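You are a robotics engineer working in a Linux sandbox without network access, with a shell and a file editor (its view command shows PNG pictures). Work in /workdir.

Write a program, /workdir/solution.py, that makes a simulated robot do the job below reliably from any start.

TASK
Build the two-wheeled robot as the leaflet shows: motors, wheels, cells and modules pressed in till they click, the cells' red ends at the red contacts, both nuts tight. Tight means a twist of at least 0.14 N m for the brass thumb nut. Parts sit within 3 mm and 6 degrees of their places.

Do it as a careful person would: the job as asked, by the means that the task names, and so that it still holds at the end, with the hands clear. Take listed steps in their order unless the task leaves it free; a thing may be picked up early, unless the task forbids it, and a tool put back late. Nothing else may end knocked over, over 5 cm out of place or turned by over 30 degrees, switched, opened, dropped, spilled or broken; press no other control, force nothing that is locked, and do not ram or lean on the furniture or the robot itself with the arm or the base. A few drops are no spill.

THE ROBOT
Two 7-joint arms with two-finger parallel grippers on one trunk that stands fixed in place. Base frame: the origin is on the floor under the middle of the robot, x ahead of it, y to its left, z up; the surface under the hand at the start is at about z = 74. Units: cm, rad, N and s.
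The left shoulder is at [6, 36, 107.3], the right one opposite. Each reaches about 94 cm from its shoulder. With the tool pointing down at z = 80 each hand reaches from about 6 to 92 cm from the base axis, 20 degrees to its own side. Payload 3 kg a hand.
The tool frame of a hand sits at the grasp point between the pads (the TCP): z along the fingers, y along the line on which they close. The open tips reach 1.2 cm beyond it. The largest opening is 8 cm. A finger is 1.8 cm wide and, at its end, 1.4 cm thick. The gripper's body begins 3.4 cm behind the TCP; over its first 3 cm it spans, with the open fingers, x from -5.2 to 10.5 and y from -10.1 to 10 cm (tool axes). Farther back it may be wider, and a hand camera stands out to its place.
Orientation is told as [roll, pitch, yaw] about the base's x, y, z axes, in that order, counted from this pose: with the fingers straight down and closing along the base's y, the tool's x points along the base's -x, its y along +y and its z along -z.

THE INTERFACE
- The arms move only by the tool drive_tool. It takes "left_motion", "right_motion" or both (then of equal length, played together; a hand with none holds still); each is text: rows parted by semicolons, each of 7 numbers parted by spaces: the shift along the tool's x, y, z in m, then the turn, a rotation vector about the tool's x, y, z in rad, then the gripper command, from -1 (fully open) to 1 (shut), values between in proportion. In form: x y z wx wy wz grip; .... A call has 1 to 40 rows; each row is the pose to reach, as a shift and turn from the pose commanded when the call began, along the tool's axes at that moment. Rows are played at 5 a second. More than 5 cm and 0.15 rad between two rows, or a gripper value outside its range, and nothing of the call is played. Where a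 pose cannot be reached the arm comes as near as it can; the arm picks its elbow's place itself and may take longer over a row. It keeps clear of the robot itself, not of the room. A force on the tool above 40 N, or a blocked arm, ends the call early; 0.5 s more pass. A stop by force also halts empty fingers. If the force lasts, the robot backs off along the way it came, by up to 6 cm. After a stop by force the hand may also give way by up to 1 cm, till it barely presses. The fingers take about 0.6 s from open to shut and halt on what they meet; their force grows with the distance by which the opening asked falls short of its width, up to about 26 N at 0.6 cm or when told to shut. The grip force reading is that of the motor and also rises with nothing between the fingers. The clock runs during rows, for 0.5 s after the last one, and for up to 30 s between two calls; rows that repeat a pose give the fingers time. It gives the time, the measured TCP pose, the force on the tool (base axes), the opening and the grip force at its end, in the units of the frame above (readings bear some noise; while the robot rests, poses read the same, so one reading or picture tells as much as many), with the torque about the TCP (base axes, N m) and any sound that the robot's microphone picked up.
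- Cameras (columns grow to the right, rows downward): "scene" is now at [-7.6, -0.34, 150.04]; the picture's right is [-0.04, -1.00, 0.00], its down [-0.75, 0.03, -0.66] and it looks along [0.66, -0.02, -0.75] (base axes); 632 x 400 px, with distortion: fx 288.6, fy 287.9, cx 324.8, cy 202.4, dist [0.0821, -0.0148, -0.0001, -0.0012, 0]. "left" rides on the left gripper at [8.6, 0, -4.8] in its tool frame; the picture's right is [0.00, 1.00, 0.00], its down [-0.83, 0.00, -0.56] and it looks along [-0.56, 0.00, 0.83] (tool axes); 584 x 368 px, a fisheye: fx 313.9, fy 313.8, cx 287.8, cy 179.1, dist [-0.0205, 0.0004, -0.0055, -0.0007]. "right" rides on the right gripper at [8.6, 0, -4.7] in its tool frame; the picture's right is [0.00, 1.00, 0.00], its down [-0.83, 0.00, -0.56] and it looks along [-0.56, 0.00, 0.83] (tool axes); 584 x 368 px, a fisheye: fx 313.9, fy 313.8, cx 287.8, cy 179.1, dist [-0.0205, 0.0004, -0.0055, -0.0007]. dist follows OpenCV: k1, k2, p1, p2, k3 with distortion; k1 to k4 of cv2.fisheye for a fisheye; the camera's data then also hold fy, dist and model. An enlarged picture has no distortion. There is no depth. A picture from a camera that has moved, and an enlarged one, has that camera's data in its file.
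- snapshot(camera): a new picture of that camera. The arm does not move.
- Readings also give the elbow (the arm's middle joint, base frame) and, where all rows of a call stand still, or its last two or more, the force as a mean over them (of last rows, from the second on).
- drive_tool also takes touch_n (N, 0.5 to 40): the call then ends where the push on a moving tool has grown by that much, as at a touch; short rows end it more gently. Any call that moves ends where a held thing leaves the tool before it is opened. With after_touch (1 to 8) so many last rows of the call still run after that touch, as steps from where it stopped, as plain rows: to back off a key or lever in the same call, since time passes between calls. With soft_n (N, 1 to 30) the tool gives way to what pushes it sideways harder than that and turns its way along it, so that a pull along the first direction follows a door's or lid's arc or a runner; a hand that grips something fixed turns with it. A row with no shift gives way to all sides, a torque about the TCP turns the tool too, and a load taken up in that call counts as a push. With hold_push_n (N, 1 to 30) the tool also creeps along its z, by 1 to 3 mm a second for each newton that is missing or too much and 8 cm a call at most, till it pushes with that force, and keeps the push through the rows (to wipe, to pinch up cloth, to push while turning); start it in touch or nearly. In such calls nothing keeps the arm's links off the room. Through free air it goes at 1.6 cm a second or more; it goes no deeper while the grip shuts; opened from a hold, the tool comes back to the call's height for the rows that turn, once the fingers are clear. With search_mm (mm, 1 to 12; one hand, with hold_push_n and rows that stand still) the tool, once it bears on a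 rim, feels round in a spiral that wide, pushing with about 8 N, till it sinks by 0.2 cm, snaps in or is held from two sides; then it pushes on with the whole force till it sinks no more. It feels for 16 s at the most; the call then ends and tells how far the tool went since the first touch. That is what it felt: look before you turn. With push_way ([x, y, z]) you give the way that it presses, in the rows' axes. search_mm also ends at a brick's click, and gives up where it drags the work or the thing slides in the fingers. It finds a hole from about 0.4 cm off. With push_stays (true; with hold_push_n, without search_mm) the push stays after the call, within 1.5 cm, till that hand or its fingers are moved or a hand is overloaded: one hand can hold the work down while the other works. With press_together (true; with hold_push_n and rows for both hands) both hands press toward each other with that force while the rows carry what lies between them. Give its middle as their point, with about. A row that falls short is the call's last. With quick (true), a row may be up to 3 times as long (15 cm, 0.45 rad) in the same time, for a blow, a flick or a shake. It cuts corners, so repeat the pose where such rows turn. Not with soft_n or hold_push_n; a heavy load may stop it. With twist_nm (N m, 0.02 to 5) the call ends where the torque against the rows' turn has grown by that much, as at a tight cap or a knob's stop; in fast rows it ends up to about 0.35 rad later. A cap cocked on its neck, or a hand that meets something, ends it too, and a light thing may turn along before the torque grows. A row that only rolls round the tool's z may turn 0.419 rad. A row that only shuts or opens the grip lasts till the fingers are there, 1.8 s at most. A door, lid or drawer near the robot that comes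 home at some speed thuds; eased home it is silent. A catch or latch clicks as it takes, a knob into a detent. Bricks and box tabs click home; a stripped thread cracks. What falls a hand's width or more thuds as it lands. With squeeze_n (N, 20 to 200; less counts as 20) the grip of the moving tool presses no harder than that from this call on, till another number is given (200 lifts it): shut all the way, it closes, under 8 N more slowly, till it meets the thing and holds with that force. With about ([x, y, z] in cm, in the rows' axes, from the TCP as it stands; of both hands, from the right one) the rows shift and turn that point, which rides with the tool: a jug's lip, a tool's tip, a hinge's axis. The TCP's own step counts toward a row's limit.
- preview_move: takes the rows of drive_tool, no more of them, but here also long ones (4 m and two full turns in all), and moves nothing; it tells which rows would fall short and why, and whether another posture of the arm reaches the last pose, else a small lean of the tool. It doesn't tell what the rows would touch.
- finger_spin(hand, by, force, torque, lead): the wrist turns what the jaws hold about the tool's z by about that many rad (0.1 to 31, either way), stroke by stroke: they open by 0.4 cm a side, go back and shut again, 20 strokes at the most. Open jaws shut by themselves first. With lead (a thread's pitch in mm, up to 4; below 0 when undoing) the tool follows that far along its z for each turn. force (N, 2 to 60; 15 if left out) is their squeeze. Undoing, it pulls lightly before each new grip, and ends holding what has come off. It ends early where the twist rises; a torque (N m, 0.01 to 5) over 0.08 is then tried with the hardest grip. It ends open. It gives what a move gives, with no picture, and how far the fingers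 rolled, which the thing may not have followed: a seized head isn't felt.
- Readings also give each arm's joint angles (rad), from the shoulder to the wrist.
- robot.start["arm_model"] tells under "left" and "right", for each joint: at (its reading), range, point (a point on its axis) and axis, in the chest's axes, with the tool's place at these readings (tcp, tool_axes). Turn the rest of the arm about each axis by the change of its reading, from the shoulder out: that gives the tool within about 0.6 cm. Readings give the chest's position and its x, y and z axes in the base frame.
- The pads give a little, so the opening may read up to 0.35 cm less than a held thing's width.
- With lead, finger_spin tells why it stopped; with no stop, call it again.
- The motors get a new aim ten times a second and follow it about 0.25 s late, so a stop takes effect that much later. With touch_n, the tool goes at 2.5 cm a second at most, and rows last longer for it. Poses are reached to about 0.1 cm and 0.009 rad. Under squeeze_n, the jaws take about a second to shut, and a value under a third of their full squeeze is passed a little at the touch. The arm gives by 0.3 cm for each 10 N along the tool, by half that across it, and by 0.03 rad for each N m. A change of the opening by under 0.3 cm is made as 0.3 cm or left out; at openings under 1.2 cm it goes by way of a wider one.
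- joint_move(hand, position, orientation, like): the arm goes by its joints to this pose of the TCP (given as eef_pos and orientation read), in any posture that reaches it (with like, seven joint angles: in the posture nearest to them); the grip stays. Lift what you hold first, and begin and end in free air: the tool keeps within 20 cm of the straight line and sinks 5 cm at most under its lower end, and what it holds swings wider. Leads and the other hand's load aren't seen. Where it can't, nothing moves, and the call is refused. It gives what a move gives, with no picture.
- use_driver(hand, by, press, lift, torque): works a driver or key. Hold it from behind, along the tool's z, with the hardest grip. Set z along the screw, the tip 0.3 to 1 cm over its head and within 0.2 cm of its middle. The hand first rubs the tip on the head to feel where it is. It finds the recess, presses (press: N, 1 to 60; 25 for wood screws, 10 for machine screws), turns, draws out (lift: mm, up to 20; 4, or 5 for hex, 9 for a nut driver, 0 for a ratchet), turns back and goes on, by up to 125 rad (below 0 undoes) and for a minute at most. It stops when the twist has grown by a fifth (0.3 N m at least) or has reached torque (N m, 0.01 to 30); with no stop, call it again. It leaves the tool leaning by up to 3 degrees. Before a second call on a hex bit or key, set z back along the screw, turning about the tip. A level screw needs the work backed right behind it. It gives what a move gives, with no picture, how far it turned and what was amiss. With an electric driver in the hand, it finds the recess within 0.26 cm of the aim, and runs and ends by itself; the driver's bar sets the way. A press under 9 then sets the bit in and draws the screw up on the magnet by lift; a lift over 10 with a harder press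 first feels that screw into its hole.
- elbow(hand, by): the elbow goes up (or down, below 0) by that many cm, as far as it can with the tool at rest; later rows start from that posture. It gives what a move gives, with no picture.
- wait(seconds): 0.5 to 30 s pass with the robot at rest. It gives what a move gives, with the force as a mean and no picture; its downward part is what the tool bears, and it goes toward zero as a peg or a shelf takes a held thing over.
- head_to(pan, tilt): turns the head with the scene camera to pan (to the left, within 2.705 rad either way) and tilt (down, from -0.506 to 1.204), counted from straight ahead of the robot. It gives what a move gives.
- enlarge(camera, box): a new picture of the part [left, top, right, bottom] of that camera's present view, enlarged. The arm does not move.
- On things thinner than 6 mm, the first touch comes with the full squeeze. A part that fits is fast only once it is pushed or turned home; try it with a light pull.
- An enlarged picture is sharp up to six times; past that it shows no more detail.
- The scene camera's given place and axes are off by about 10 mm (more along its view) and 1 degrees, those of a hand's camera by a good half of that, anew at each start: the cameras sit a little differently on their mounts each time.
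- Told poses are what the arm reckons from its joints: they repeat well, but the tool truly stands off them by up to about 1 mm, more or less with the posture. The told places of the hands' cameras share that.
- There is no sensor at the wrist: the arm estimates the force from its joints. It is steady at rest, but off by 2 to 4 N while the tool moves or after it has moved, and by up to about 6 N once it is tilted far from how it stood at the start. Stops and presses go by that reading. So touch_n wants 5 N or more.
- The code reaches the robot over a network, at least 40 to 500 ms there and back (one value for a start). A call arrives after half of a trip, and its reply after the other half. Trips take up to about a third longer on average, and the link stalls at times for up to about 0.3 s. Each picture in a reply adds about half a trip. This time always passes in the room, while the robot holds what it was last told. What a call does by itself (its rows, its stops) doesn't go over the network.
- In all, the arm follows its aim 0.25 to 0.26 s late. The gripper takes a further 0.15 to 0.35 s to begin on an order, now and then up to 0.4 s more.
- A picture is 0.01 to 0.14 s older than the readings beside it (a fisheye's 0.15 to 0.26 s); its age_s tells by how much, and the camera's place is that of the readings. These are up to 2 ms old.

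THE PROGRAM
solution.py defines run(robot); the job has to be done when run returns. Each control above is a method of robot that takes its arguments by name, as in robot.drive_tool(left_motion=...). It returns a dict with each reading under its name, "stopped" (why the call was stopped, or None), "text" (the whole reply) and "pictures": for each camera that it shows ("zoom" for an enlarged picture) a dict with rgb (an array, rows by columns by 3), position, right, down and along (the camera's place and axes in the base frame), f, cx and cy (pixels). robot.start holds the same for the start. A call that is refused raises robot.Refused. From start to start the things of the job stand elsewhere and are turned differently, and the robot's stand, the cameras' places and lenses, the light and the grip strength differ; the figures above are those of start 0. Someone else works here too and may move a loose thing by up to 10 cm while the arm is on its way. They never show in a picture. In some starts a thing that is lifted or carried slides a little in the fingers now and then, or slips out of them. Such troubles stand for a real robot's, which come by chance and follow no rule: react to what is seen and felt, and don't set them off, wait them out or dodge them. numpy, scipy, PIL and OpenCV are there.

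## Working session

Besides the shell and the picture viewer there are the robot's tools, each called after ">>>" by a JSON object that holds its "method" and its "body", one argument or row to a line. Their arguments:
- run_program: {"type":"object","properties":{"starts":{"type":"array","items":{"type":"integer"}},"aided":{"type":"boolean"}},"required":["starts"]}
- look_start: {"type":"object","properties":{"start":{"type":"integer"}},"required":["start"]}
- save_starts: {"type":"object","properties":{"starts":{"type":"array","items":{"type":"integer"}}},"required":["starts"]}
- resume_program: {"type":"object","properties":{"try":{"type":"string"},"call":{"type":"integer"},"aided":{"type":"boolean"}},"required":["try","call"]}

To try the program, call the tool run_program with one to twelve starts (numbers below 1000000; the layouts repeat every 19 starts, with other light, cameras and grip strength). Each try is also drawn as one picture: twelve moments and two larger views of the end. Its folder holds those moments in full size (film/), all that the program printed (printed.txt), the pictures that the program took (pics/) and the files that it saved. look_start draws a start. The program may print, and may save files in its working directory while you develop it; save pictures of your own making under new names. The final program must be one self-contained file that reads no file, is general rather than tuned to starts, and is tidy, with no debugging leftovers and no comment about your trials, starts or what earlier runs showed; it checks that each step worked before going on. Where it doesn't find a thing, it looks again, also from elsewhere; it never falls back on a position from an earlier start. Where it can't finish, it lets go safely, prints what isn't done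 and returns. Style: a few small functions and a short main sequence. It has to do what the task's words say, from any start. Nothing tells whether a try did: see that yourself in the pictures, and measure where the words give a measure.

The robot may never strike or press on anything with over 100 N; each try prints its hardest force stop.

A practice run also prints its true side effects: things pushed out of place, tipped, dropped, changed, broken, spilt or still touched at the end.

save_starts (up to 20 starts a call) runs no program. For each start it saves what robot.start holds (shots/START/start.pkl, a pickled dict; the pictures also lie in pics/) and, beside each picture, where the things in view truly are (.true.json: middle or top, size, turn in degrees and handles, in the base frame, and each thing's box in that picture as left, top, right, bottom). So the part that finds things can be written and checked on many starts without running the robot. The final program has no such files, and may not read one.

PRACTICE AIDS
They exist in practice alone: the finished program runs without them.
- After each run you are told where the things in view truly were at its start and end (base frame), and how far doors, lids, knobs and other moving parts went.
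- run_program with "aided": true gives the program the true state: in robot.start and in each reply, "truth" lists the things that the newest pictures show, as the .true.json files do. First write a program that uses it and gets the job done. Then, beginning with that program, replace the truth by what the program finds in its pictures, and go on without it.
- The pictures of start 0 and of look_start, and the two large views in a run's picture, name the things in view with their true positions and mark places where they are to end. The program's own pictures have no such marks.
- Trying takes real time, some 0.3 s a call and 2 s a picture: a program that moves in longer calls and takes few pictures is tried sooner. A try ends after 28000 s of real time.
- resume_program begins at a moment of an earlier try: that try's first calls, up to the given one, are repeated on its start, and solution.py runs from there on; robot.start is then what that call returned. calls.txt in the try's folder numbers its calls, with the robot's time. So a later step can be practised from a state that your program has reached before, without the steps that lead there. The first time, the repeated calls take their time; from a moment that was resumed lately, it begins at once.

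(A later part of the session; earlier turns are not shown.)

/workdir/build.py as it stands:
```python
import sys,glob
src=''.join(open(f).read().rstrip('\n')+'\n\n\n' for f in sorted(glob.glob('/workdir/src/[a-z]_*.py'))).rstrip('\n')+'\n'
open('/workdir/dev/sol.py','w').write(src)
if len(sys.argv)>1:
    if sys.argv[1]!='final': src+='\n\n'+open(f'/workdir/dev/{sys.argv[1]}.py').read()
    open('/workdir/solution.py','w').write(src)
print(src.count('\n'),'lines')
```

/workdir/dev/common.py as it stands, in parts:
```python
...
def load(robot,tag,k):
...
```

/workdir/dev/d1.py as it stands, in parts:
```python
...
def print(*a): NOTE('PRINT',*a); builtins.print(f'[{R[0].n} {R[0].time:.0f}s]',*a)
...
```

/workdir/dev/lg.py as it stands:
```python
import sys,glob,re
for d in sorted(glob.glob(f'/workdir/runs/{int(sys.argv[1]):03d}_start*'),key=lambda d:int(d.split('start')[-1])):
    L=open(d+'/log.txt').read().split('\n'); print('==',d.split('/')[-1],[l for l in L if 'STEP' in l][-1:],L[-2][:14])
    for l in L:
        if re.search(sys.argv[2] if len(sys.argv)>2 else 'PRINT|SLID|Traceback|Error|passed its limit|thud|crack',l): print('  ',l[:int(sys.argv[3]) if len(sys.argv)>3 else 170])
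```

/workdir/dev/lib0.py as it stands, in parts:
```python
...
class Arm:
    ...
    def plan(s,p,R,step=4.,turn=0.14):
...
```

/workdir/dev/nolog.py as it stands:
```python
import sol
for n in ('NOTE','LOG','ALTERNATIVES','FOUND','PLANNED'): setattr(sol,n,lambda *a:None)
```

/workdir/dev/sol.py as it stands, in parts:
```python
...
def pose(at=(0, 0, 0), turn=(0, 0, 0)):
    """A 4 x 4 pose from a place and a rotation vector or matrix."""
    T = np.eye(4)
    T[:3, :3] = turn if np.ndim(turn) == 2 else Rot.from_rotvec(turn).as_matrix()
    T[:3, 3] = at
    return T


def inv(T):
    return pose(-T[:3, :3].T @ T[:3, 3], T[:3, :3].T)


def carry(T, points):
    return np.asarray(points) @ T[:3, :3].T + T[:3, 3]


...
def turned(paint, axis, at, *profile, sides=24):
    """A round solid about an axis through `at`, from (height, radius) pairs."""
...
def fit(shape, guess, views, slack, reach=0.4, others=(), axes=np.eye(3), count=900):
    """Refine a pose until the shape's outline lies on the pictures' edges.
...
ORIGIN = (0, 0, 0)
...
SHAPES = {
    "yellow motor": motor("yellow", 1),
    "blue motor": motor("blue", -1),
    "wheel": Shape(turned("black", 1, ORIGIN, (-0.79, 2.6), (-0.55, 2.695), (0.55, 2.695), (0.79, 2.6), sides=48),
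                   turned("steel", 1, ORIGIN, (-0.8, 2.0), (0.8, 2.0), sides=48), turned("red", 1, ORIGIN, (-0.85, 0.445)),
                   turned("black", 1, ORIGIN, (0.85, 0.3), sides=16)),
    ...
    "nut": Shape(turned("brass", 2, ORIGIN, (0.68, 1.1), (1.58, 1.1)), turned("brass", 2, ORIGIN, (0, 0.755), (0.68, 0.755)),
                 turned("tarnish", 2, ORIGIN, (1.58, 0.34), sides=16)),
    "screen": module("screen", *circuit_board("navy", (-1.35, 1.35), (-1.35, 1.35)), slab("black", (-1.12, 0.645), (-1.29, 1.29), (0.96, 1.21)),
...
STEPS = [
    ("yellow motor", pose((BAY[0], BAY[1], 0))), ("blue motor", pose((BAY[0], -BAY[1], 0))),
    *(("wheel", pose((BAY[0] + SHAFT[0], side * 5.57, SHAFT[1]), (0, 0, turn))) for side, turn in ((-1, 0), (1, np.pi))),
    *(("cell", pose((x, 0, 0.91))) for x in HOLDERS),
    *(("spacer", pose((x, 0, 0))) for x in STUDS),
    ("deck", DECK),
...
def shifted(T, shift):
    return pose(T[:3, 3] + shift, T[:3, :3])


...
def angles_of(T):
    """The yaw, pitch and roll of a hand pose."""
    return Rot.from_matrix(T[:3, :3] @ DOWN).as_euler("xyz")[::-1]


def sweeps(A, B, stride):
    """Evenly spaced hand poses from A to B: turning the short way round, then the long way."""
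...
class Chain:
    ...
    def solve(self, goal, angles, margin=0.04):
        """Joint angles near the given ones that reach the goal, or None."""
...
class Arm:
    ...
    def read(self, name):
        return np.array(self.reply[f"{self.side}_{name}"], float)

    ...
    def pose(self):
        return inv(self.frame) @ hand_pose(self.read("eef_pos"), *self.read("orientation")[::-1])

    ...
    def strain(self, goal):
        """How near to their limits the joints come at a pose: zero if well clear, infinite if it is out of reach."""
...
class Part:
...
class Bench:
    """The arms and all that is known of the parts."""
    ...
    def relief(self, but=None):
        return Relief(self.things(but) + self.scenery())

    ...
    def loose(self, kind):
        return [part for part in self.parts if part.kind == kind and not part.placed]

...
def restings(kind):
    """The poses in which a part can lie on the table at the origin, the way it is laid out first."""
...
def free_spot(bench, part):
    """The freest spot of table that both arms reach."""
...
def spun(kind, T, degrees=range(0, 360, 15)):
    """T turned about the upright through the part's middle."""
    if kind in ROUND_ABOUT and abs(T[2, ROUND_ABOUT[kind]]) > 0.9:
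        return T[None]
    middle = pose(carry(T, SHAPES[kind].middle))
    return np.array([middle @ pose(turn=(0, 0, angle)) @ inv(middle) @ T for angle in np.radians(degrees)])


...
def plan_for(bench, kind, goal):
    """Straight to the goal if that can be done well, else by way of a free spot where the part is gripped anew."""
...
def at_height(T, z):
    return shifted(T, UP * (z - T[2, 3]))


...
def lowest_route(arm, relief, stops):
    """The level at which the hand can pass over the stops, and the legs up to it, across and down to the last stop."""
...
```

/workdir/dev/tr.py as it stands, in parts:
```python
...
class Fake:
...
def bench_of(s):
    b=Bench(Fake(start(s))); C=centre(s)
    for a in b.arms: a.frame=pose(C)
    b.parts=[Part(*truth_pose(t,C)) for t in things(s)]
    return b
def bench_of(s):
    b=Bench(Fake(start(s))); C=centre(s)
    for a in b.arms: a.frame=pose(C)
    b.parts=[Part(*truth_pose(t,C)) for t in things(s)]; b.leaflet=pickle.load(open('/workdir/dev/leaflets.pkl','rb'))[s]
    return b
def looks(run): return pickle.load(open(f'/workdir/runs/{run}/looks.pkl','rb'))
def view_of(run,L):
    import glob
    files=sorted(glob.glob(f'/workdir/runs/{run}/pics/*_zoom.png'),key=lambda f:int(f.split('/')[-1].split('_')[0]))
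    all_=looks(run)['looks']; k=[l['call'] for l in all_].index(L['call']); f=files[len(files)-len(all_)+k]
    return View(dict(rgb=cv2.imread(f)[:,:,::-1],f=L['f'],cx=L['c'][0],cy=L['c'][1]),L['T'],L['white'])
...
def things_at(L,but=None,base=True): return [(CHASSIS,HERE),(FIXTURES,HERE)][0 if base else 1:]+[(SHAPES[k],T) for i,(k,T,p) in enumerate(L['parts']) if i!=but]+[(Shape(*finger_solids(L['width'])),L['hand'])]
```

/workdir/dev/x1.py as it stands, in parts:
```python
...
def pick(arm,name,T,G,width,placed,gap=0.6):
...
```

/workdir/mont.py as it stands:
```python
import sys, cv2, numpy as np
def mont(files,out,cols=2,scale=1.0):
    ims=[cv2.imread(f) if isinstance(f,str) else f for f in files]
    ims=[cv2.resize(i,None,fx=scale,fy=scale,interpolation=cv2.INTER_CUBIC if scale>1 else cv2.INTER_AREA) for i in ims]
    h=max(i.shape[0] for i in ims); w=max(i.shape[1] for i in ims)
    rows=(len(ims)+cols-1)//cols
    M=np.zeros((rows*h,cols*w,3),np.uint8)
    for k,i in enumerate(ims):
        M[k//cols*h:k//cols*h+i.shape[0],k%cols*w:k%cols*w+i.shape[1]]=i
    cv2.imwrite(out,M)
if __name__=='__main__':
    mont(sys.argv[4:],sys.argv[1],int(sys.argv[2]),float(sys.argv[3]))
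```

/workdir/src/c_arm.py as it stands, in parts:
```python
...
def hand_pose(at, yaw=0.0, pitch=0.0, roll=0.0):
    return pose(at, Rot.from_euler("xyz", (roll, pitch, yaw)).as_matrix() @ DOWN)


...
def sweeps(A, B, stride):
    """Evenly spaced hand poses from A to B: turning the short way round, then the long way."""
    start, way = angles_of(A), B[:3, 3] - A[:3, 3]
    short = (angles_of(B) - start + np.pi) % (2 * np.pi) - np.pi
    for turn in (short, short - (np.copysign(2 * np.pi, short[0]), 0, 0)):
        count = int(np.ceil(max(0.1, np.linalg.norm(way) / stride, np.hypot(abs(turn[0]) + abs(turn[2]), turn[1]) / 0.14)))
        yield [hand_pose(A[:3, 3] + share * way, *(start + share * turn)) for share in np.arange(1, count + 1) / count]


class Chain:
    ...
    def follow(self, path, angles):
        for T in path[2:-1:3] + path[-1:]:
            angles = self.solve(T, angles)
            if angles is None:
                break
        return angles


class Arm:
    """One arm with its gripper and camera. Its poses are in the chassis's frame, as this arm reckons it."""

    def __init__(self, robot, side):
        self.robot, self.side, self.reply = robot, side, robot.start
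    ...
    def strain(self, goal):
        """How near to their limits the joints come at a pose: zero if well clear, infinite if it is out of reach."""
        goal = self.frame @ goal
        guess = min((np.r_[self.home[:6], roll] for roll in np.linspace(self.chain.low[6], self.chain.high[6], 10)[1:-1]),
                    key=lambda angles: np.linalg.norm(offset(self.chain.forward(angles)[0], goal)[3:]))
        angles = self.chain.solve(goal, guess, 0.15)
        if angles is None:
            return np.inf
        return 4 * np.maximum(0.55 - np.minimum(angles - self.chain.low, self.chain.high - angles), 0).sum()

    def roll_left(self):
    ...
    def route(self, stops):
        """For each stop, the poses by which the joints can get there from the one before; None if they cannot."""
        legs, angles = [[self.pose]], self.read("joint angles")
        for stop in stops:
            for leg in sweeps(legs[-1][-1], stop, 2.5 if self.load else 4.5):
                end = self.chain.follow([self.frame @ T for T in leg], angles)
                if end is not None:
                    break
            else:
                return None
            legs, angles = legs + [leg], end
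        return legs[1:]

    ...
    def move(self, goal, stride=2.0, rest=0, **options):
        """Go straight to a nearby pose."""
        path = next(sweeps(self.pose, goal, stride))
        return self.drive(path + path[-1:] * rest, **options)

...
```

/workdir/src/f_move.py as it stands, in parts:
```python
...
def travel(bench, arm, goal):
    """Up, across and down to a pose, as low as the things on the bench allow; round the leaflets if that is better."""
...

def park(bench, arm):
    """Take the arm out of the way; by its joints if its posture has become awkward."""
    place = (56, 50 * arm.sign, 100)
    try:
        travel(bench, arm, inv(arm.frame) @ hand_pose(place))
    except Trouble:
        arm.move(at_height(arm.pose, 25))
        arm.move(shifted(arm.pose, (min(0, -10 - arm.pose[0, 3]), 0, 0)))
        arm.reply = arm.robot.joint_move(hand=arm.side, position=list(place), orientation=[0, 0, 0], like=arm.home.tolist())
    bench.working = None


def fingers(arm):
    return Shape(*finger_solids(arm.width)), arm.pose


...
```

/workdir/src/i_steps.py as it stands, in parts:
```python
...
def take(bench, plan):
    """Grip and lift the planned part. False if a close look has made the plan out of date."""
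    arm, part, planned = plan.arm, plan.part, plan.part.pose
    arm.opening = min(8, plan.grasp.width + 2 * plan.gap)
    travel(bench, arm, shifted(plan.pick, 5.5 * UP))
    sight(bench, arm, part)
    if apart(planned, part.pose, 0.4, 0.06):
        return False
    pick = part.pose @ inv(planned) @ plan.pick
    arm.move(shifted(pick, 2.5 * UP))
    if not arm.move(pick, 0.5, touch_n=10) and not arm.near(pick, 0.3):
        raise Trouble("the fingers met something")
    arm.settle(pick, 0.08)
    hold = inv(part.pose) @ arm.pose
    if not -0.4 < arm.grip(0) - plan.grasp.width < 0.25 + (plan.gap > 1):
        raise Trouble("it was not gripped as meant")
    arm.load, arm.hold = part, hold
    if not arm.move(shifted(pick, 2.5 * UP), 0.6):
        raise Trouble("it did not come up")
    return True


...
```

```bash
cd /workdir; python - <<'E'
import re
p='src/i_steps.py'; s=open(p).read()
s=s.replace("    hold = inv(part.pose) @ arm.pose\n","    hold = plan.grasp.pose @ inv(pick) @ arm.pose\n")
open(p,'w').write(s)
E
python build.py p3; sed -n '200,206p;370,374p' runs/022_start5/calls.txt | cut -c1-150; grep -n -B3 'held up' runs/022_start5/log.txt runs/022_start9/log.txt | cut -c1-330
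```

```text
1558 lines
200 424.4 s drive_tool
201 424.5 s enlarge
202 427.7 s drive_tool
203 427.8 s enlarge
204 433.2 s drive_tool
205 434.4 s drive_tool
206 435.4 s drive_tool
370 789.7 s drive_tool
371 789.8 s enlarge
372 794.6 s drive_tool
373 795.8 s drive_tool
374 797.7 s drive_tool
runs/022_start5/log.txt-111-[203 428s]    cand spacer [ 17.17 -12.47  -1.63] up 1.00 seen 0.77 q 1.78 whole 1.00
runs/022_start5/log.txt-112-[203 428s] plan wheel [-28.04  14.76  -0.35] right cost 3.6 direct w 5.39 gap 0.6 leans 0 0
runs/022_start5/log.txt-113-[204 433s]       {} pos [38.71, 9.52, 99.09] F [0.3, -2.0, -3.0] w 6.59 |  | right hand out of reach, approached as far as the arm can: row 12 (row 12: the arm would meet the other arm; short by 0.9 cm and 0.035 rad)
runs/022_start5/log.txt:114:[204 433s] PRINT wheel: the right arm was held up
--
runs/022_start5/log.txt-222-[371 790s]    cand spacer [ 17.17 -12.45  -1.63] up 1.00 seen 0.77 q 1.80 whole 1.00
runs/022_start5/log.txt-223-[371 790s] plan wheel [-27.97  14.81  -0.35] right cost 6.8 direct w 5.39 gap 0.6 leans 0 0
runs/022_start5/log.txt-224-[372 795s]       {} pos [41.32, 7.0, 99.22] F [1.1, -1.3, -2.7] w 6.59 |  | right hand out of reach, approached as far as the arm can: row 11 (row 11: the arm would meet the other arm; short by 1.5 cm and 0.07 rad)
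runs/022_start5/log.txt:225:[372 795s] PRINT wheel: the right arm was held up
--
runs/022_start9/log.txt-128-[319 742s]    cand cell [-11.73   4.23  -2.12] up 1.00 seen 0.81 q 2.55 whole 1.00
runs/022_start9/log.txt-129-[319 742s] plan cell [-11.73   4.23  -2.12] right cost 2.1 direct w 6.5 gap 0.6 leans 15 0
runs/022_start9/log.txt-130-[321 748s]   sight cell [ 0.02  0.02  0.01  0.02 -0.01  0.11] 0.73
runs/022_start9/log.txt:131:[330 765s] PRINT cell: the right arm was held up
```

>>> {"method": "resume_program", "body": {
  "try": "022_start8",
  "call": 529
}}

```text
start 8: the program ran to its end; ended at 1361 s after 1 calls; force stops 0; side effects: rv sensor is still touched; picture: runs/024_start8/film.png
truly, at the start (base frame, cm): tall spacer middle [83.3, 22.3, 75.4], turned 98.0 degrees; tall spacer middle [47.6, 28.3, 75.4], turned 26.0 degrees; carrier deck middle [75.5, -22.3, 75.7], turned -99.0 degrees; yellow drive motor middle [56.8, 19.6, 75.1], turned 23.0 degrees; drive wheel middle [71.5, 19.0, 77.0], turned 90.0 degrees; blue drive motor middle [61.7, -6.6, 75.1], turned -142.0 degrees; drive wheel middle [71.5, -11.0, 77.0], turned 90.0 degrees; long battery cell middle [45.5, 15.3, 74.9], turned -144.0 degrees; long battery cell middle [65.9, 13.2, 74.9], turned 172.0 degrees; brass thumb nut middle [73.6, 27.6, 74.8], turned -165.0 degrees; brass thumb nut middle [87.1, 31.4, 74.8], turned 146.0 degrees; buzzer module middle [81.5, 2.4, 74.9], turned 56.0 degrees; main controller module middle [47.0, -30.5, 74.6], turned 53.0 degrees; motor driver module middle [68.8, -31.0, 75.0], turned -123.0 degrees; screen module middle [62.1, -14.6, 74.6], turned 48.0 degrees; distance sensor middle [63.3, 18.6, 74.8], turned 143.0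 degrees
truly, at the end (base frame, cm): tall spacer middle [67.4, 3.9, 78.5], turned 23.0 degrees; tall spacer middle [61.5, 4.0, 78.5], turned -49.0 degrees; carrier deck middle [64.4, 3.9, 80.4], turned -91.0 degrees; yellow drive motor middle [64.6, 7.4, 78.2], turned -90.0 degrees; drive wheel middle [62.5, 9.5, 78.2], turned 15.0 degrees; blue drive motor middle [64.6, 0.6, 78.2], turned -90.0 degrees; drive wheel middle [62.5, -1.6, 78.2], turned 1.0 degrees; long battery cell middle [69.7, 4.0, 78.0], turned -90.0 degrees; long battery cell middle [72.8, 4.0, 78.0], turned -90.0 degrees; brass thumb nut middle [61.6, 4.0, 80.9], turned -174.0 degrees; brass thumb nut middle [67.4, 4.0, 80.9], turned 137.0 degrees; buzzer module middle [61.0, 0.8, 81.0], turned -91.0 degrees; main controller module middle [47.0, -30.5, 74.6], turned 53.0 degrees; motor driver module middle [68.8, 6.9, 81.1], turned -90.0 degrees; screen module middle [68.7, 1.1, 80.8], turned -90.0 degrees; distance sensor middle [63.4, 18.6, 77.3], turned 143.0 degrees
time: 1360.1
left_eef_pos: [64.11, 19.53, 78.54]
left_orientation: [-0.005, -0.532, -2.216]
left_wrist_force: [1.8, -0.6, -0.8]
left_ft_torque: [-0.21, 0.45, -0.29]
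left_grip_width: 4.39
left_gripper_force: 29.1
left_joint angles: [0.295, 0.745, -0.15, 1.738, 0.668, 1.051, -2.501]
left_elbow: [32.6, 29.21, 125.0]
right_eef_pos: [55.76, -49.86, 100.17]
right_orientation: [-0.009, -0.005, -0.005]
right_wrist_force: [-2.3, 0.8, 3.5]
right_ft_torque: [-0.24, -0.28, -0.02]
right_grip_width: 2.28
right_gripper_force: 0.1
right_joint angles: [-0.141, -0.01, -0.127, 2.274, -0.01, 0.871, -0.258]
right_elbow: [13.61, -38.12, 139.0]
left joints allow a turn about the tool's z of: [2.094, -4.712]
chest position: [0.0, -0.0, 107.31]
chest axes: [[1.0, 0.0001, 0.0001], [-0.0001, 1.0, 0.0], [-0.0001, 0.0, 1.0]]
head pan, tilt: [-0.002, 0.85]
```

```bash
cd /workdir/dev; cat > t5.py <<'E'
from tr import *
import sol
S=pickle.load(open('/workdir/runs/022_start8/st_14.pkl','rb')); rep=pickle.load(open('/workdir/runs/024_start8/reply.pkl','rb'))
st=dict(rep); st['arm_model']=S['model']; st['pictures']={s:a['lens'] for s,a in zip(('left','right'),S['arms'])}
b=Bench(Fake(st)); b.leaflet=S['leaflet']
for a,d in zip(b.arms,S['arms']): a.__dict__.update(d)
for k,T,p in S['parts']: b.parts.append(Part(k,T)); b.parts[-1].placed=p
b.working=b.arms[0]
plan=plan_for(b,*STEPS[14]); arm=plan.arm
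print(arm.side,angles_of(plan.pick),angles_of(plan.put@plan.grasp.pose),plan.pick[:3,3],(plan.put@plan.grasp.pose)[:3,3])
arm.load=plan.part; arm.hold=plan.grasp.pose
goal=shifted(plan.put@arm.hold,(0,0,2)); print(arm.strain(goal))
print(arm.pose[:3,3],arm.read('joint angles'),arm.chain.low,arm.chain.high)
for leg in sweeps(arm.pose,at_height(goal,8),2.5):
    q=arm.read('joint angles'); print('leg',len(leg))
    for T in leg[2:-1:3]+leg[-1:]:
        q=arm.chain.solve(arm.frame@T,q); print(angles_of(T),q)
        if q is None: break
r=lowest_route(arm,b.relief(but=arm.load),[arm.pose,goal]); print(r and r[0])
E
python t5.py
```

```text
left [-2.222 -0.524 -0.   ] [1.571 1.047 0.   ] [-2.223 15.691 -1.133] [-21.     -2.808  -0.18 ]
0.0
[-2.283 15.661  1.377] [ 0.295  0.745 -0.15   1.738  0.668  1.051 -2.501] [-2.862 -1.728 -2.862  0.105 -2.862 -0.576 -3.648] [2.862 1.728 2.862 3.037 2.862 3.124 2.077]
leg 22
[-2.556 -0.317 -0.004] [ 0.455  0.651 -0.19   1.87   0.459  0.897 -2.604]
[-2.896 -0.101 -0.004] [ 0.596  0.549 -0.216  2.054  0.284  0.652 -2.726]
[ 3.046  0.114 -0.003] [ 0.69   0.462 -0.219  2.252  0.15   0.336 -2.878]
[ 2.706  0.329 -0.002] [ 0.618  0.414 -0.087  2.42   0.095 -0.018 -3.129]
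[ 2.365  0.545 -0.002] [ 0.174  0.457  0.346  2.529 -0.052 -0.34  -3.417]
[ 2.025  0.76  -0.001] [-0.198  0.623  0.596  2.539 -0.513 -0.499 -3.52 ]
[ 1.684  0.975 -0.   ] [-0.592  0.998  0.844  2.406 -1.182 -0.319 -3.493]
[1.571 1.047 0.   ] [-0.917  1.499  1.078  2.371 -1.454  0.148 -3.608]
leg 30
[-1.837 -0.374 -0.005] [ 0.44   0.614 -0.191  1.98   0.784  0.719 -2.199]
[-1.458 -0.216 -0.004] [ 0.651  0.56  -0.295  2.105  0.759  0.513 -1.723]
[-1.079 -0.058 -0.003] [ 0.916  0.571 -0.492  2.136  0.613  0.525 -1.122]
[-0.701  0.1   -0.003] [ 1.097  0.619 -0.647  2.078  0.532  0.725 -0.606]
[-0.322  0.258 -0.003] [ 1.145  0.667 -0.703  1.978  0.563  0.982 -0.221]
[ 0.056  0.416 -0.002] [ 1.116  0.691 -0.705  1.907  0.68   1.192  0.085]
[ 0.435  0.573 -0.002] [ 1.072  0.67  -0.687  1.925  0.866  1.294  0.332]
[ 0.814  0.731 -0.001] [ 1.049  0.6   -0.661  2.046  1.116  1.278  0.506]
[ 1.192  0.889 -0.   ] [ 1.051  0.496 -0.618  2.227  1.45   1.173  0.577]
[ 1.571  1.047 -0.   ] [ 1.073  0.395 -0.547  2.404  1.914  1.054  0.511]
None
```

>>> {"method": "resume_program", "body": {
  "try": "022_start5",
  "call": 204
}}

```text
start 5: the program ran to its end; ended at 433 s after 1 calls; force stops 4, the hardest at 53 N; side effects: none; picture: runs/025_start5/film.png
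truly, at the start (base frame, cm): tall spacer middle [78.6, -13.5, 75.4], turned 159.0 degrees; tall spacer middle [57.9, 6.9, 75.4], turned -129.0 degrees; carrier deck middle [70.6, -25.1, 75.7], turned -94.0 degrees; yellow drive motor middle [37.5, 5.3, 75.1], turned -121.0 degrees; drive wheel middle [66.5, 14.0, 77.0], turned 90.0 degrees; blue drive motor middle [56.7, -14.6, 75.1], turned 115.0 degrees; drive wheel middle [66.5, -16.0, 77.0], turned 90.0 degrees; long battery cell middle [40.9, 30.0, 74.9], turned -113.0 degrees; long battery cell middle [46.6, 5.5, 74.9], turned -59.0 degrees; brass thumb nut middle [78.5, 16.6, 74.8], turned -35.0 degrees; brass thumb nut middle [79.0, 30.5, 74.8], turned -104.0 degrees; buzzer module middle [76.1, -7.3, 74.9], turned 43.0 degrees; main controller module middle [38.3, -18.7, 74.6], turned -119.0 degrees; motor driver module middle [45.4, -29.5, 75.0], turned -96.0 degrees; screen module middle [51.4, -22.6, 74.6], turned -54.0 degrees; distance sensor middle [41.4, -4.7, 74.8], turned -60.0 degrees
truly, at the end (base frame, cm): tall spacer middle [78.6, -13.5, 75.4], turned 159.0 degrees; tall spacer middle [57.9, 6.9, 75.4], turned -129.0 degrees; carrier deck middle [70.6, -25.1, 75.7], turned -94.0 degrees; yellow drive motor middle [59.6, 2.5, 78.2], turned -90.0 degrees; drive wheel middle [33.3, 14.1, 76.7], turned 180.0 degrees; blue drive motor middle [59.6, -4.3, 78.2], turned -90.0 degrees; drive wheel middle [57.5, -6.5, 78.2], turned 179.0 degrees; long battery cell middle [40.9, 30.0, 74.9], turned -113.0 degrees; long battery cell middle [46.6, 5.5, 74.9], turned -59.0 degrees; brass thumb nut middle [78.5, 16.6, 74.8], turned -35.0 degrees; brass thumb nut middle [79.0, 30.5, 74.8], turned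 -104.0 degrees; buzzer module middle [76.1, -7.3, 74.9], turned 43.0 degrees; main controller module middle [38.3, -18.7, 74.6], turned -119.0 degrees; motor driver module middle [45.4, -29.5, 75.0], turned -96.0 degrees; screen module middle [51.4, -22.6, 74.6], turned -54.0 degrees; distance sensor middle [41.4, -4.7, 74.8], turned -60.0 degrees
time: 433.2
left_eef_pos: [56.14, 49.94, 100.22]
left_orientation: [0.0, -0.003, -0.009]
left_wrist_force: [0.6, 2.3, 0.3]
left_ft_torque: [-0.2, 0.15, 0.0]
left_grip_width: 8.0
left_gripper_force: 0.0
left_joint angles: [-1.955, -0.949, 1.459, 2.178, 0.995, 1.309, -0.958]
left_elbow: [23.01, 15.72, 126.41]
right_eef_pos: [38.73, 9.51, 99.09]
right_orientation: [-0.002, 0.036, 1.403]
right_wrist_force: [0.3, -2.0, -3.0]
right_ft_torque: [0.37, 0.11, 0.16]
right_grip_width: 6.59
right_gripper_force: 0.1
right_joint angles: [-0.321, 0.649, 1.422, 2.049, -0.731, 1.145, 0.044]
right_elbow: [27.6, -34.6, 131.7]
right hand out of reach, approached as far as the arm can: row 12 (row 12: the arm would meet the other arm; short by 0.9 cm and 0.035 rad)
right joints allow a turn about the tool's z of: [0.0, -3.84]
chest position: [-0.02, -0.0, 107.3]
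chest axes: [[1.0, 0.0001, 0.0], [-0.0001, 1.0, 0.0], [0.0, 0.0, 1.0]]
head pan, tilt: [0.0, 0.85]
stops so far: 4, the hardest at 53 N
```

```bash
cd /workdir; python - <<'E'
p='src/c_arm.py'; s=open(p).read()
s=s.replace('''    """Evenly spaced hand poses from A to B: turning the short way round, then the long way."""
    start, way = angles_of(A), B[:3, 3] - A[:3, 3]
    short = (angles_of(B) - start + np.pi) % (2 * np.pi) - np.pi
    for turn in (short, short - (np.copysign(2 * np.pi, short[0]), 0, 0)):
''','''    """Evenly spaced hand poses from A to B: turning the short way round and, if that is a real turn, the long way."""
    start, way = angles_of(A), B[:3, 3] - A[:3, 3]
    short = (angles_of(B) - start + np.pi) % (2 * np.pi) - np.pi
    for turn in (short, short - (np.copysign(2 * np.pi, short[0]), 0, 0))[:1 + (abs(short[0]) > 0.4)]:
''')
s=s.replace('''            if angles is None:
                break
        return angles

''','''            if angles is None:
                break
        return angles

    def strain(self, angles):
        """How near to their limits the joints are: zero if well clear, infinite for no posture at all."""
        return np.inf if angles is None else 4 * np.maximum(0.55 - np.minimum(angles - self.low, self.high - angles), 0).sum()

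''')
s=s.replace('''        """How near to their limits the joints come at a pose: zero if well clear, infinite if it is out of reach."""
''','''        """The strain on the joints at a pose."""
''')
s=s.replace('''        angles = self.chain.solve(goal, guess, 0.15)
        if angles is None:
            return np.inf
        return 4 * np.maximum(0.55 - np.minimum(angles - self.chain.low, self.chain.high - angles), 0).sum()
''','''        return self.chain.strain(self.chain.solve(goal, guess, 0.15))
''')
s=s.replace('''            for leg in sweeps(legs[-1][-1], stop, 2.5 if self.load else 4.5):
                end = self.chain.follow([self.frame @ T for T in leg], angles)
                if end is not None:
                    break
            else:
                return None
            legs, angles = legs + [leg], end
''','''            ways = [(leg, self.chain.follow([self.frame @ T for T in leg], angles)) for leg in sweeps(legs[-1][-1], stop, 2.5 if self.load else 4.5)]
            leg, angles = min(ways, key=lambda way: self.chain.strain(way[1]) + 0.04 * len(way[0]))
            if angles is None:
                return None
            legs.append(leg)
''')
open(p,'w').write(s)
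p='src/f_move.py'; s=open(p).read()
old=s[s.index('def park('):s.index('def fingers(')]
new='''def park(bench, arm):
    """Take the arm out of the way, and set its posture right if that has become awkward."""
    place = (52, 48 * arm.sign, 102)
    try:
        travel(bench, arm, inv(arm.frame) @ hand_pose(place))
    except Trouble:
        arm.move(at_height(arm.pose, 25))
        arm.move(shifted(arm.pose, (min(0, -10 - arm.pose[0, 3]), 0, 0)))
    if np.abs(arm.read("joint angles") - arm.home).max() > 1.0 or np.linalg.norm(arm.read("eef_pos") - place) > 2:
        with suppress(arm.robot.Refused):
            arm.reply = arm.robot.joint_move(hand=arm.side, position=list(place), orientation=[0, 0, 0], like=arm.home.tolist())
    bench.working = None


'''
s=s.replace(old,new)
open(p,'w').write(s)
E
python build.py; cd dev; python t5.py | tail -1
cat > t6.py <<'E'
from tr import *
# twin test on motor sights
for run in ['022_start%d'%k for k in range(2,10)]:
    D=looks(run); out=[]
    for L in D['looks']:
        if L['by']!='sight' or L['call']>240: continue
        i=int(np.argmin([np.linalg.norm(carry(T,SHAPES[k].middle)-L['point']) for k,T,p in L['parts']])); kind,T,_=L['parts'][i]
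        if 'motor' not in kind: continue
        F=[f for f in D['fits'] if f['call']==L['call'] and f['name']==kind]; T=max(F,key=lambda f:f['seen'])['T']
        if max(f['seen'] for f in F)<0.4: continue
        v=view_of(run,L); sh=SHAPES[kind]; tw=T@pose((0,0,2.2),(np.pi,0,0))
        if T[2,2]<0: T,tw=tw,T
        r=[fit(sh,G,[v],(0.5,0.5,0.03,0.003,0.003,0.1),0.3,things_at(L,i),count=500) for G in (T,tw)]
        out.append(f'{kind[0]} {r[0].support:.0f}/{r[1].support:.0f} {r[0].seen:.2f}/{r[1].seen:.2f}')
    print(run,out[:7])
E
python t6.py
```

```text
1553 lines
7.75352038448305
022_start2 ['y 825/727 0.70/0.62', 'b 825/746 0.72/0.63']
022_start3 ['y 828/712 0.73/0.62', 'b 867/748 0.68/0.63', 'b 877/810 0.76/0.70']
022_start4 ['y 756/677 0.70/0.64', 'b 784/672 0.68/0.60']
022_start5 ['y 799/722 0.69/0.62', 'b 757/657 0.67/0.58']
022_start6 ['y 787/688 0.69/0.61', 'b 757/663 0.66/0.58']
022_start7 ['y 769/742 0.67/0.59', 'y 833/793 0.72/0.63', 'y 833/801 0.72/0.63', 'y 833/802 0.71/0.63', 'y 829/796 0.71/0.63', 'y 827/800 0.71/0.63', 'y 838/800 0.72/0.63']
022_start8 ['y 862/792 0.74/0.68', 'b 806/712 0.71/0.61']
022_start9 ['y 769/719 0.63/0.54', 'y 799/695 0.70/0.60', 'y 899/834 0.77/0.70', 'b 766/718 0.61/0.53', 'b 785/701 0.68/0.60']
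```

```bash
cd /workdir; python - <<'E'
p='src/b_kit.py'; s=open(p).read()
s=s.replace('''                 turned("tarnish", 2, ORIGIN, (1.58, 0.34), sides=16)),''','''                 *(turned("tarnish", 2, ORIGIN, (z, 0.34), sides=16) for z in (0, 1.58))),''')
open(p,'w').write(s)
E
python build.py; cd dev
sed -e "s/ or L\['call'\]>240//; s/'motor' not in kind/kind!='nut'/; s/(0,0,2.2)/(0,0,1.58)/" t6.py > t7.py; python t7.py
cat > t8.py <<'E'
from tr import *
import sol
b=bench_of(int(sys.argv[1]) if len(sys.argv)>1 else 4)
done=set()
for k,(kind,goal) in enumerate(STEPS):
    part=b.loose(kind)[0]
    if kind not in done and (len(sys.argv)<3 or kind in sys.argv[2:]):
        done.add(kind); others=[p for p in b.loose(kind) if p is not part]
        for p in others: p.placed=True
        for j,T in enumerate(restings(kind)):
            part.pose=spun(kind,shifted(T,free_spot(b,part)),[40+50*j])[0]; out=[]; t=time.time()
            for n in range(5):
                p=plan_for(b,kind,goal)
                if p is None: out.append('NONE'); break
                if p.direct: out.append('direct'); break
                part.pose=p.put; out.append(str(p.put[2,:3].round(1)))
            print(kind,T[2,:3].round(1),'->',' '.join(out),f'{time.time()-t:.0f}s',flush=True)
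        for p in others: p.placed=False
    part.pose=goal; part.placed=True
E
timeout 550 python t8.py
```

```text
1553 lines
022_start2 ['n 592/224 0.72/0.28', 'n 551/193 0.77/0.28', 'n 615/225 0.76/0.30', 'n 602/269 0.78/0.33']
022_start3 ['n 592/198 0.72/0.25', 'n 583/202 0.71/0.26', 'n 635/260 0.77/0.32']
022_start4 ['n 619/196 0.74/0.25', 'n 613/195 0.74/0.24']
022_start5 []
022_start6 ['n 578/204 0.70/0.25', 'n 571/193 0.73/0.24']
022_start7 []
022_start8 ['n 602/213 0.73/0.26', 'n 622/244 0.76/0.31', 'n 642/256 0.78/0.32']
022_start9 ['n 559/135 0.67/0.18', 'n 583/214 0.74/0.28', 'n 583/174 0.72/0.24', 'n 640/240 0.77/0.30']
yellow motor [0. 0. 1.] -> direct 0s
yellow motor [0. 1. 0.] -> [0. 1. 0.] [0. 1. 0.] [0. 1. 0.] [0. 1. 0.] [0. 1. 0.] 4s
yellow motor [-0.  0. -1.] -> [-0.  0. -1.] [-0.  0. -1.] [-0.  0. -1.] [-0.  0. -1.] [-0.  0. -1.] 8s
yellow motor [-0.3 -1.  -0. ] -> [ 0.8 -0.6  0. ] [ 0.8 -0.6  0. ] [ 0.8 -0.6  0. ] [ 0.8 -0.6  0. ] [ 0.8 -0.6  0. ] 4s
yellow motor [ 0.8 -0.6  0. ] -> [ 0.8 -0.6  0. ] [ 0.8 -0.6  0. ] [ 0.8 -0.6  0. ] [ 0.8 -0.6  0. ] [ 0.8 -0.6  0. ] 4s
yellow motor [1. 0. 0.] -> [0. 0. 1.] direct 0s
yellow motor [-1.  0.  0.] -> [-0.  0.  1.] direct 0s
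blue motor [0. 0. 1.] -> direct 0s
blue motor [-0. -1.  0.] -> [ 0. -1.  0.] [ 0. -1.  0.] [ 0. -1.  0.] [ 0. -1.  0.] [ 0. -1.  0.] 4s
blue motor [-0.  0. -1.] -> [-0.  0. -1.] [-0.  0. -1.] [-0.  0. -1.] [-0.  0. -1.] [-0.  0. -1.] 5s
blue motor [-0.3  1.  -0. ] -> [0.8 0.6 0. ] [0.8 0.6 0. ] [0.8 0.6 0. ] [0.8 0.6 0. ] [0.8 0.6 0. ] 2s
blue motor [0.8 0.6 0. ] -> [0.8 0.6 0. ] [0.8 0.6 0. ] [0.8 0.6 0. ] [0.8 0.6 0. ] [0.8 0.6 0. ] 2s
blue motor [1. 0. 0.] -> [0. 0. 1.] direct 0s
blue motor [-1.  0.  0.] -> [0. 0. 1.] direct 0s
wheel [0. 0. 1.] -> direct 0s
wheel [0. 1. 0.] -> [0. 1. 0.] [0. 1. 0.] [0. 1. 0.] [0. 1. 0.] [0. 1. 0.] 13s
wheel [-0. -1.  0.] -> direct 2s
cell [0. 0. 1.] -> direct 1s
cell [-0. -1.  0.] -> [0. 0. 1.] direct 2s
cell [0. 1. 0.] -> [ 0. -0.  1.] direct 2s
spacer [0. 0. 1.] -> direct 1s
spacer [-0.4  0.9 -0. ] -> NONE 1s
spacer [-0.  0. -1.] -> NONE 3s
deck [0. 0. 1.] -> direct 0s
deck [-0.  0. -1.] -> NONE 0s
deck [0. 1. 0.] -> NONE 0s
deck [-0. -1.  0.] -> NONE 0s
deck [1. 0. 0.] -> NONE 0s
deck [-1.  0.  0.] -> NONE 0s
nut [0. 0. 1.] -> direct 0s
nut [-0.  0. -1.] -> NONE 3s
nut [-0.9  0.1  0.4] -> [-0.  0.  1.] direct 0s
nut [ 0.1 -1.   0. ] -> [-0.9  0.1  0.4] [ 0. -0.  1.] direct 2s
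screen [0. 0. 1.] -> direct 0s
screen [-0.  0. -1.] -> NONE 1s
screen [0.7 0.  0.7] -> [0. 0. 1.] direct 0s
screen [-0.7  0.   0.7] -> [-0.  0.  1.] direct 0s
screen [0.  0.9 0.4] -> direct 0s
screen [-0.  -0.9  0.4] -> [-0.  -0.9  0.4] direct 1s
screen [ 0.   1.  -0.2] -> [0.  0.9 0.4] direct 1s
screen [-0.  -1.  -0.2] -> [-0.  -0.9  0.4] direct 1s
driver [0. 0. 1.] -> direct 0s
driver [-0.  0. -1.] -> [-1.   0.  -0.3] [-0.9  0.   0.4] [-0.  0.  1.] direct 2s
driver [-0.  -0.9 -0.4] -> [ 0.  -0.9  0.5] [-0.  -0.9  0.5] [-0.  -0.9  0.5] [-0.  -0.9  0.5] [-0.  -0.9  0.5] 3s
driver [ 0.   0.9 -0.4] -> [-0.   0.9  0.5] [0.  0.9 0.5] [0.  0.9 0.5] [0.  0.9 0.5] [0.  0.9 0.5] 3s
driver [-0.  -0.9  0.5] -> [-0.  -0.9  0.5] [-0.  -0.9  0.5] [-0.  -0.9  0.5] [-0.  -0.9  0.5] [-0.  -0.9  0.5] 3s
driver [0.  0.9 0.5] -> [0.  0.9 0.5] [0.  0.9 0.5] [0.  0.9 0.5] [0.  0.9 0.5] [0.  0.9 0.5] 3s
driver [-1.   0.  -0.3] -> [-0.9  0.   0.4] [-0.  0.  1.] direct 1s
driver [ 0.8  0.  -0.6] -> [0.8 0.  0.5] [0.8 0.  0.5] [0.8 0.  0.5] [0.8 0.  0.5] [0.8 0.  0.5] 3s
driver [-0.9  0.   0.4] -> [-0.9  0.   0.4] [-0.  0.  1.] direct 1s
driver [0.8 0.  0.5] -> [ 0.8 -0.   0.5] [ 0.8 -0.   0.5] [ 0.8 -0.   0.5] [ 0.8 -0.   0.5] [ 0.8 -0.   0.5] 3s
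buzzer [0. 0. 1.] -> direct 1s
buzzer [-0.  0. -1.] -> NONE 3s
buzzer [-1.   0.1  0. ] -> [-1.   0.1  0. ] [-1.   0.1  0. ] [-1.   0.1  0. ] [-1.   0.1  0. ] [-1.   0.1  0. ] 4s
buzzer [-0.  -0.9  0.4] -> NONE 0s
sensor [1. 0. 0.] -> [0. 0. 1.] direct 1s
sensor [-1.   0.  -0.1] -> NONE 1s
sensor [ 0.2  0.  -1. ] -> [ 0.2 -0.  -1. ] [ 0.2 -0.  -1. ] [ 0.2 -0.  -1. ] [ 0.2 -0.  -1. ] [ 0.2 -0.  -1. ] 7s
sensor [0. 0. 1.] -> direct 0s
controller [0. 0. 1.] -> direct 0s
controller [-0.  0. -1.] -> NONE 1s
controller [0.7 0.  0.8] -> direct 0s
controller [-0.7  0.   0.7] -> direct 0s
controller [ 0.   1.  -0.2] -> [ 0.   1.  -0.2] [ 0.   1.  -0.2] [ 0.   1.  -0.2] [ 0.   1.  -0.2] [ 0.   1.  -0.2] 3s
```

```bash
cd /workdir; python dev/lg.py 22 'SLID|left the tool|thud' 260 | grep -v '^==.*start[34678]' | sed -e 's/F \[[^]]*\]//; s/work \[.*\]//' | cut -c1-230 | head -70
```

```text
== 022_start2 ['[722 1777s] STEP 15 controller at call 722'] [747 1823s]   
   [193 417s]      meas cell [-0.01  0.01  0.72 -0.23 -3.7  -0.16] seen 0.59 sup 529  SLID
   [209 451s]       {} pos [52.39, 6.96, 85.47]  w 1.43 | stopped in row 13 (left hand): the held thing left the tool; the commanded pose is now the measured one | 
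   [301 644s]      meas cell [ 0.02 -0.04  0.73 -0.42  1.63  0.77] seen 0.57 sup 427  SLID
   [365 770s]       {} pos [75.6, -25.18, 79.4]  w 2.35 | stopped in row 5 (right hand): the held thing left the tool; the commanded pose is now the measured one | 
   [379 798s]       {} pos [68.56, -9.67, 84.55]  w 0.0 | stopped in row 12 (right hand): the held thing left the tool; the commanded pose is now the measured one | 
   [392 830s]      meas deck [-0.38 -0.17  0.15 -4.04 16.65  0.72] seen 0.14 sup 348  SLID
   [177 397s]      meas cell [ 0.09 -0.04  0.66  0.55 -4.41 -0.4 ] seen 0.56 sup 458  SLID
   [212 471s]      meas cell [-0.28 -0.06  0.38 -0.03 -0.44 -0.47] seen 0.51 sup 288  SLID
   [214 476s]      meas cell [-0.02 -0.05  0.75  0.21  0.01 -0.1 ] seen 0.69 sup 514  SLID
   [182 374s]      meas cell [0.05 0.   0.63 0.   1.51 0.08] seen 0.61 sup 560  SLID
   [215 435s]      meas cell [-0.07  0.02  0.64 -0.01 -5.34  0.08] seen 0.59 sup 539  SLID
== 022_start5 ['[122 248s] STEP 3 wheel at call 122'] [374 798s]    
   [171 361s]      meas wheel [-0.11  0.02  0.05  3.39  0.03 -0.12] seen 0.63 sup 727  SLID
   [177 370s]      meas wheel [ 0.08  0.05  0.36  0.07  0.   -0.01] seen 0.60 sup 638  SLID
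   [224 470s]      meas wheel [-0.07 -0.08 -0.04  3.59 -0.11 -0.03] seen 0.67 sup 784  SLID
   [339 723s]      meas wheel [ 0.01  0.05  0.22 12.98 -0.11  0.12] seen 0.65 sup 807  SLID
   [162 308s]      meas cell [ 0.1  -0.02  0.65  0.1  -2.52  0.03] seen 0.54 sup 445  SLID
   [208 385s]      meas cell [ 0.   -0.    0.69  0.21  1.67  0.43] seen 0.59 sup 351  SLID
   [239 439s]      meas spacer [ 0.08 -0.4  -0.33 -3.97 -1.21 -0.06] seen 0.51 sup 244  SLID
   [185 380s]      meas cell [ 0.01 -0.01  0.68 -0.02  0.13  0.27] seen 0.59 sup 543  SLID
   [247 504s]      meas cell [ 0.06 -0.03  0.72 -0.02 -1.58  0.1 ] seen 0.65 sup 458  SLID
== 022_start9 ['[769 1989s] STEP 15 controller at call 769'] [788 2031s]   
   [73 184s]       {} pos [47.75, -8.53, 78.67]  w 0.0 | stopped in row 5 (left hand): the held thing left the tool; the commanded pose is now the measured one | 
   [206 473s]      meas wheel [-0.06  0.03 -0.96 -1.34  0.13  0.  ] seen 0.66 sup 481  SLID
   [226 515s]       {} pos [44.58, 6.91, 85.4]  w 3.14 | stopped in row 4 (right hand): the held thing left the tool; the commanded pose is now the measured one | 
   [273 629s]      meas cell [ 0.03 -0.04  0.74 -0.16  1.03 -0.26] seen 0.54 sup 510  SLID
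   [291 674s]       {} pos [63.25, 14.71, 81.02]  w 0.0 | stopped in row 4 (left hand): the held thing left the tool; the commanded pose is now the measured one | 
   [315 736s]       {} pos [58.01, -2.13, 85.44]  w 3.14 | stopped in row 9 (right hand): the held thing left the tool; the commanded pose is now the measured one | 
   [413 955s]       {} pos [48.68, 0.14, 78.7]  w 5.12 | stopped in row 5 (left hand): the held thing left the tool; the commanded pose is now the measured one | 
   [440 1020s]       {} pos [61.36, -2.73, 85.47]  w 2.3 | stopped in row 10 (right hand): the held thing left the tool; the commanded pose is now the measured one | heard: thud
   [470 1075s]      meas cell [-0.05  0.08  0.64 -0.04 -4.55  0.32] seen 0.59 sup 553  SLID
   [686 1813s]       {} pos [75.05, -40.5, 85.16]  w 0.0 | stopped in row 4 (right hand): the held thing left the tool; the commanded pose is now the measured one | 
```

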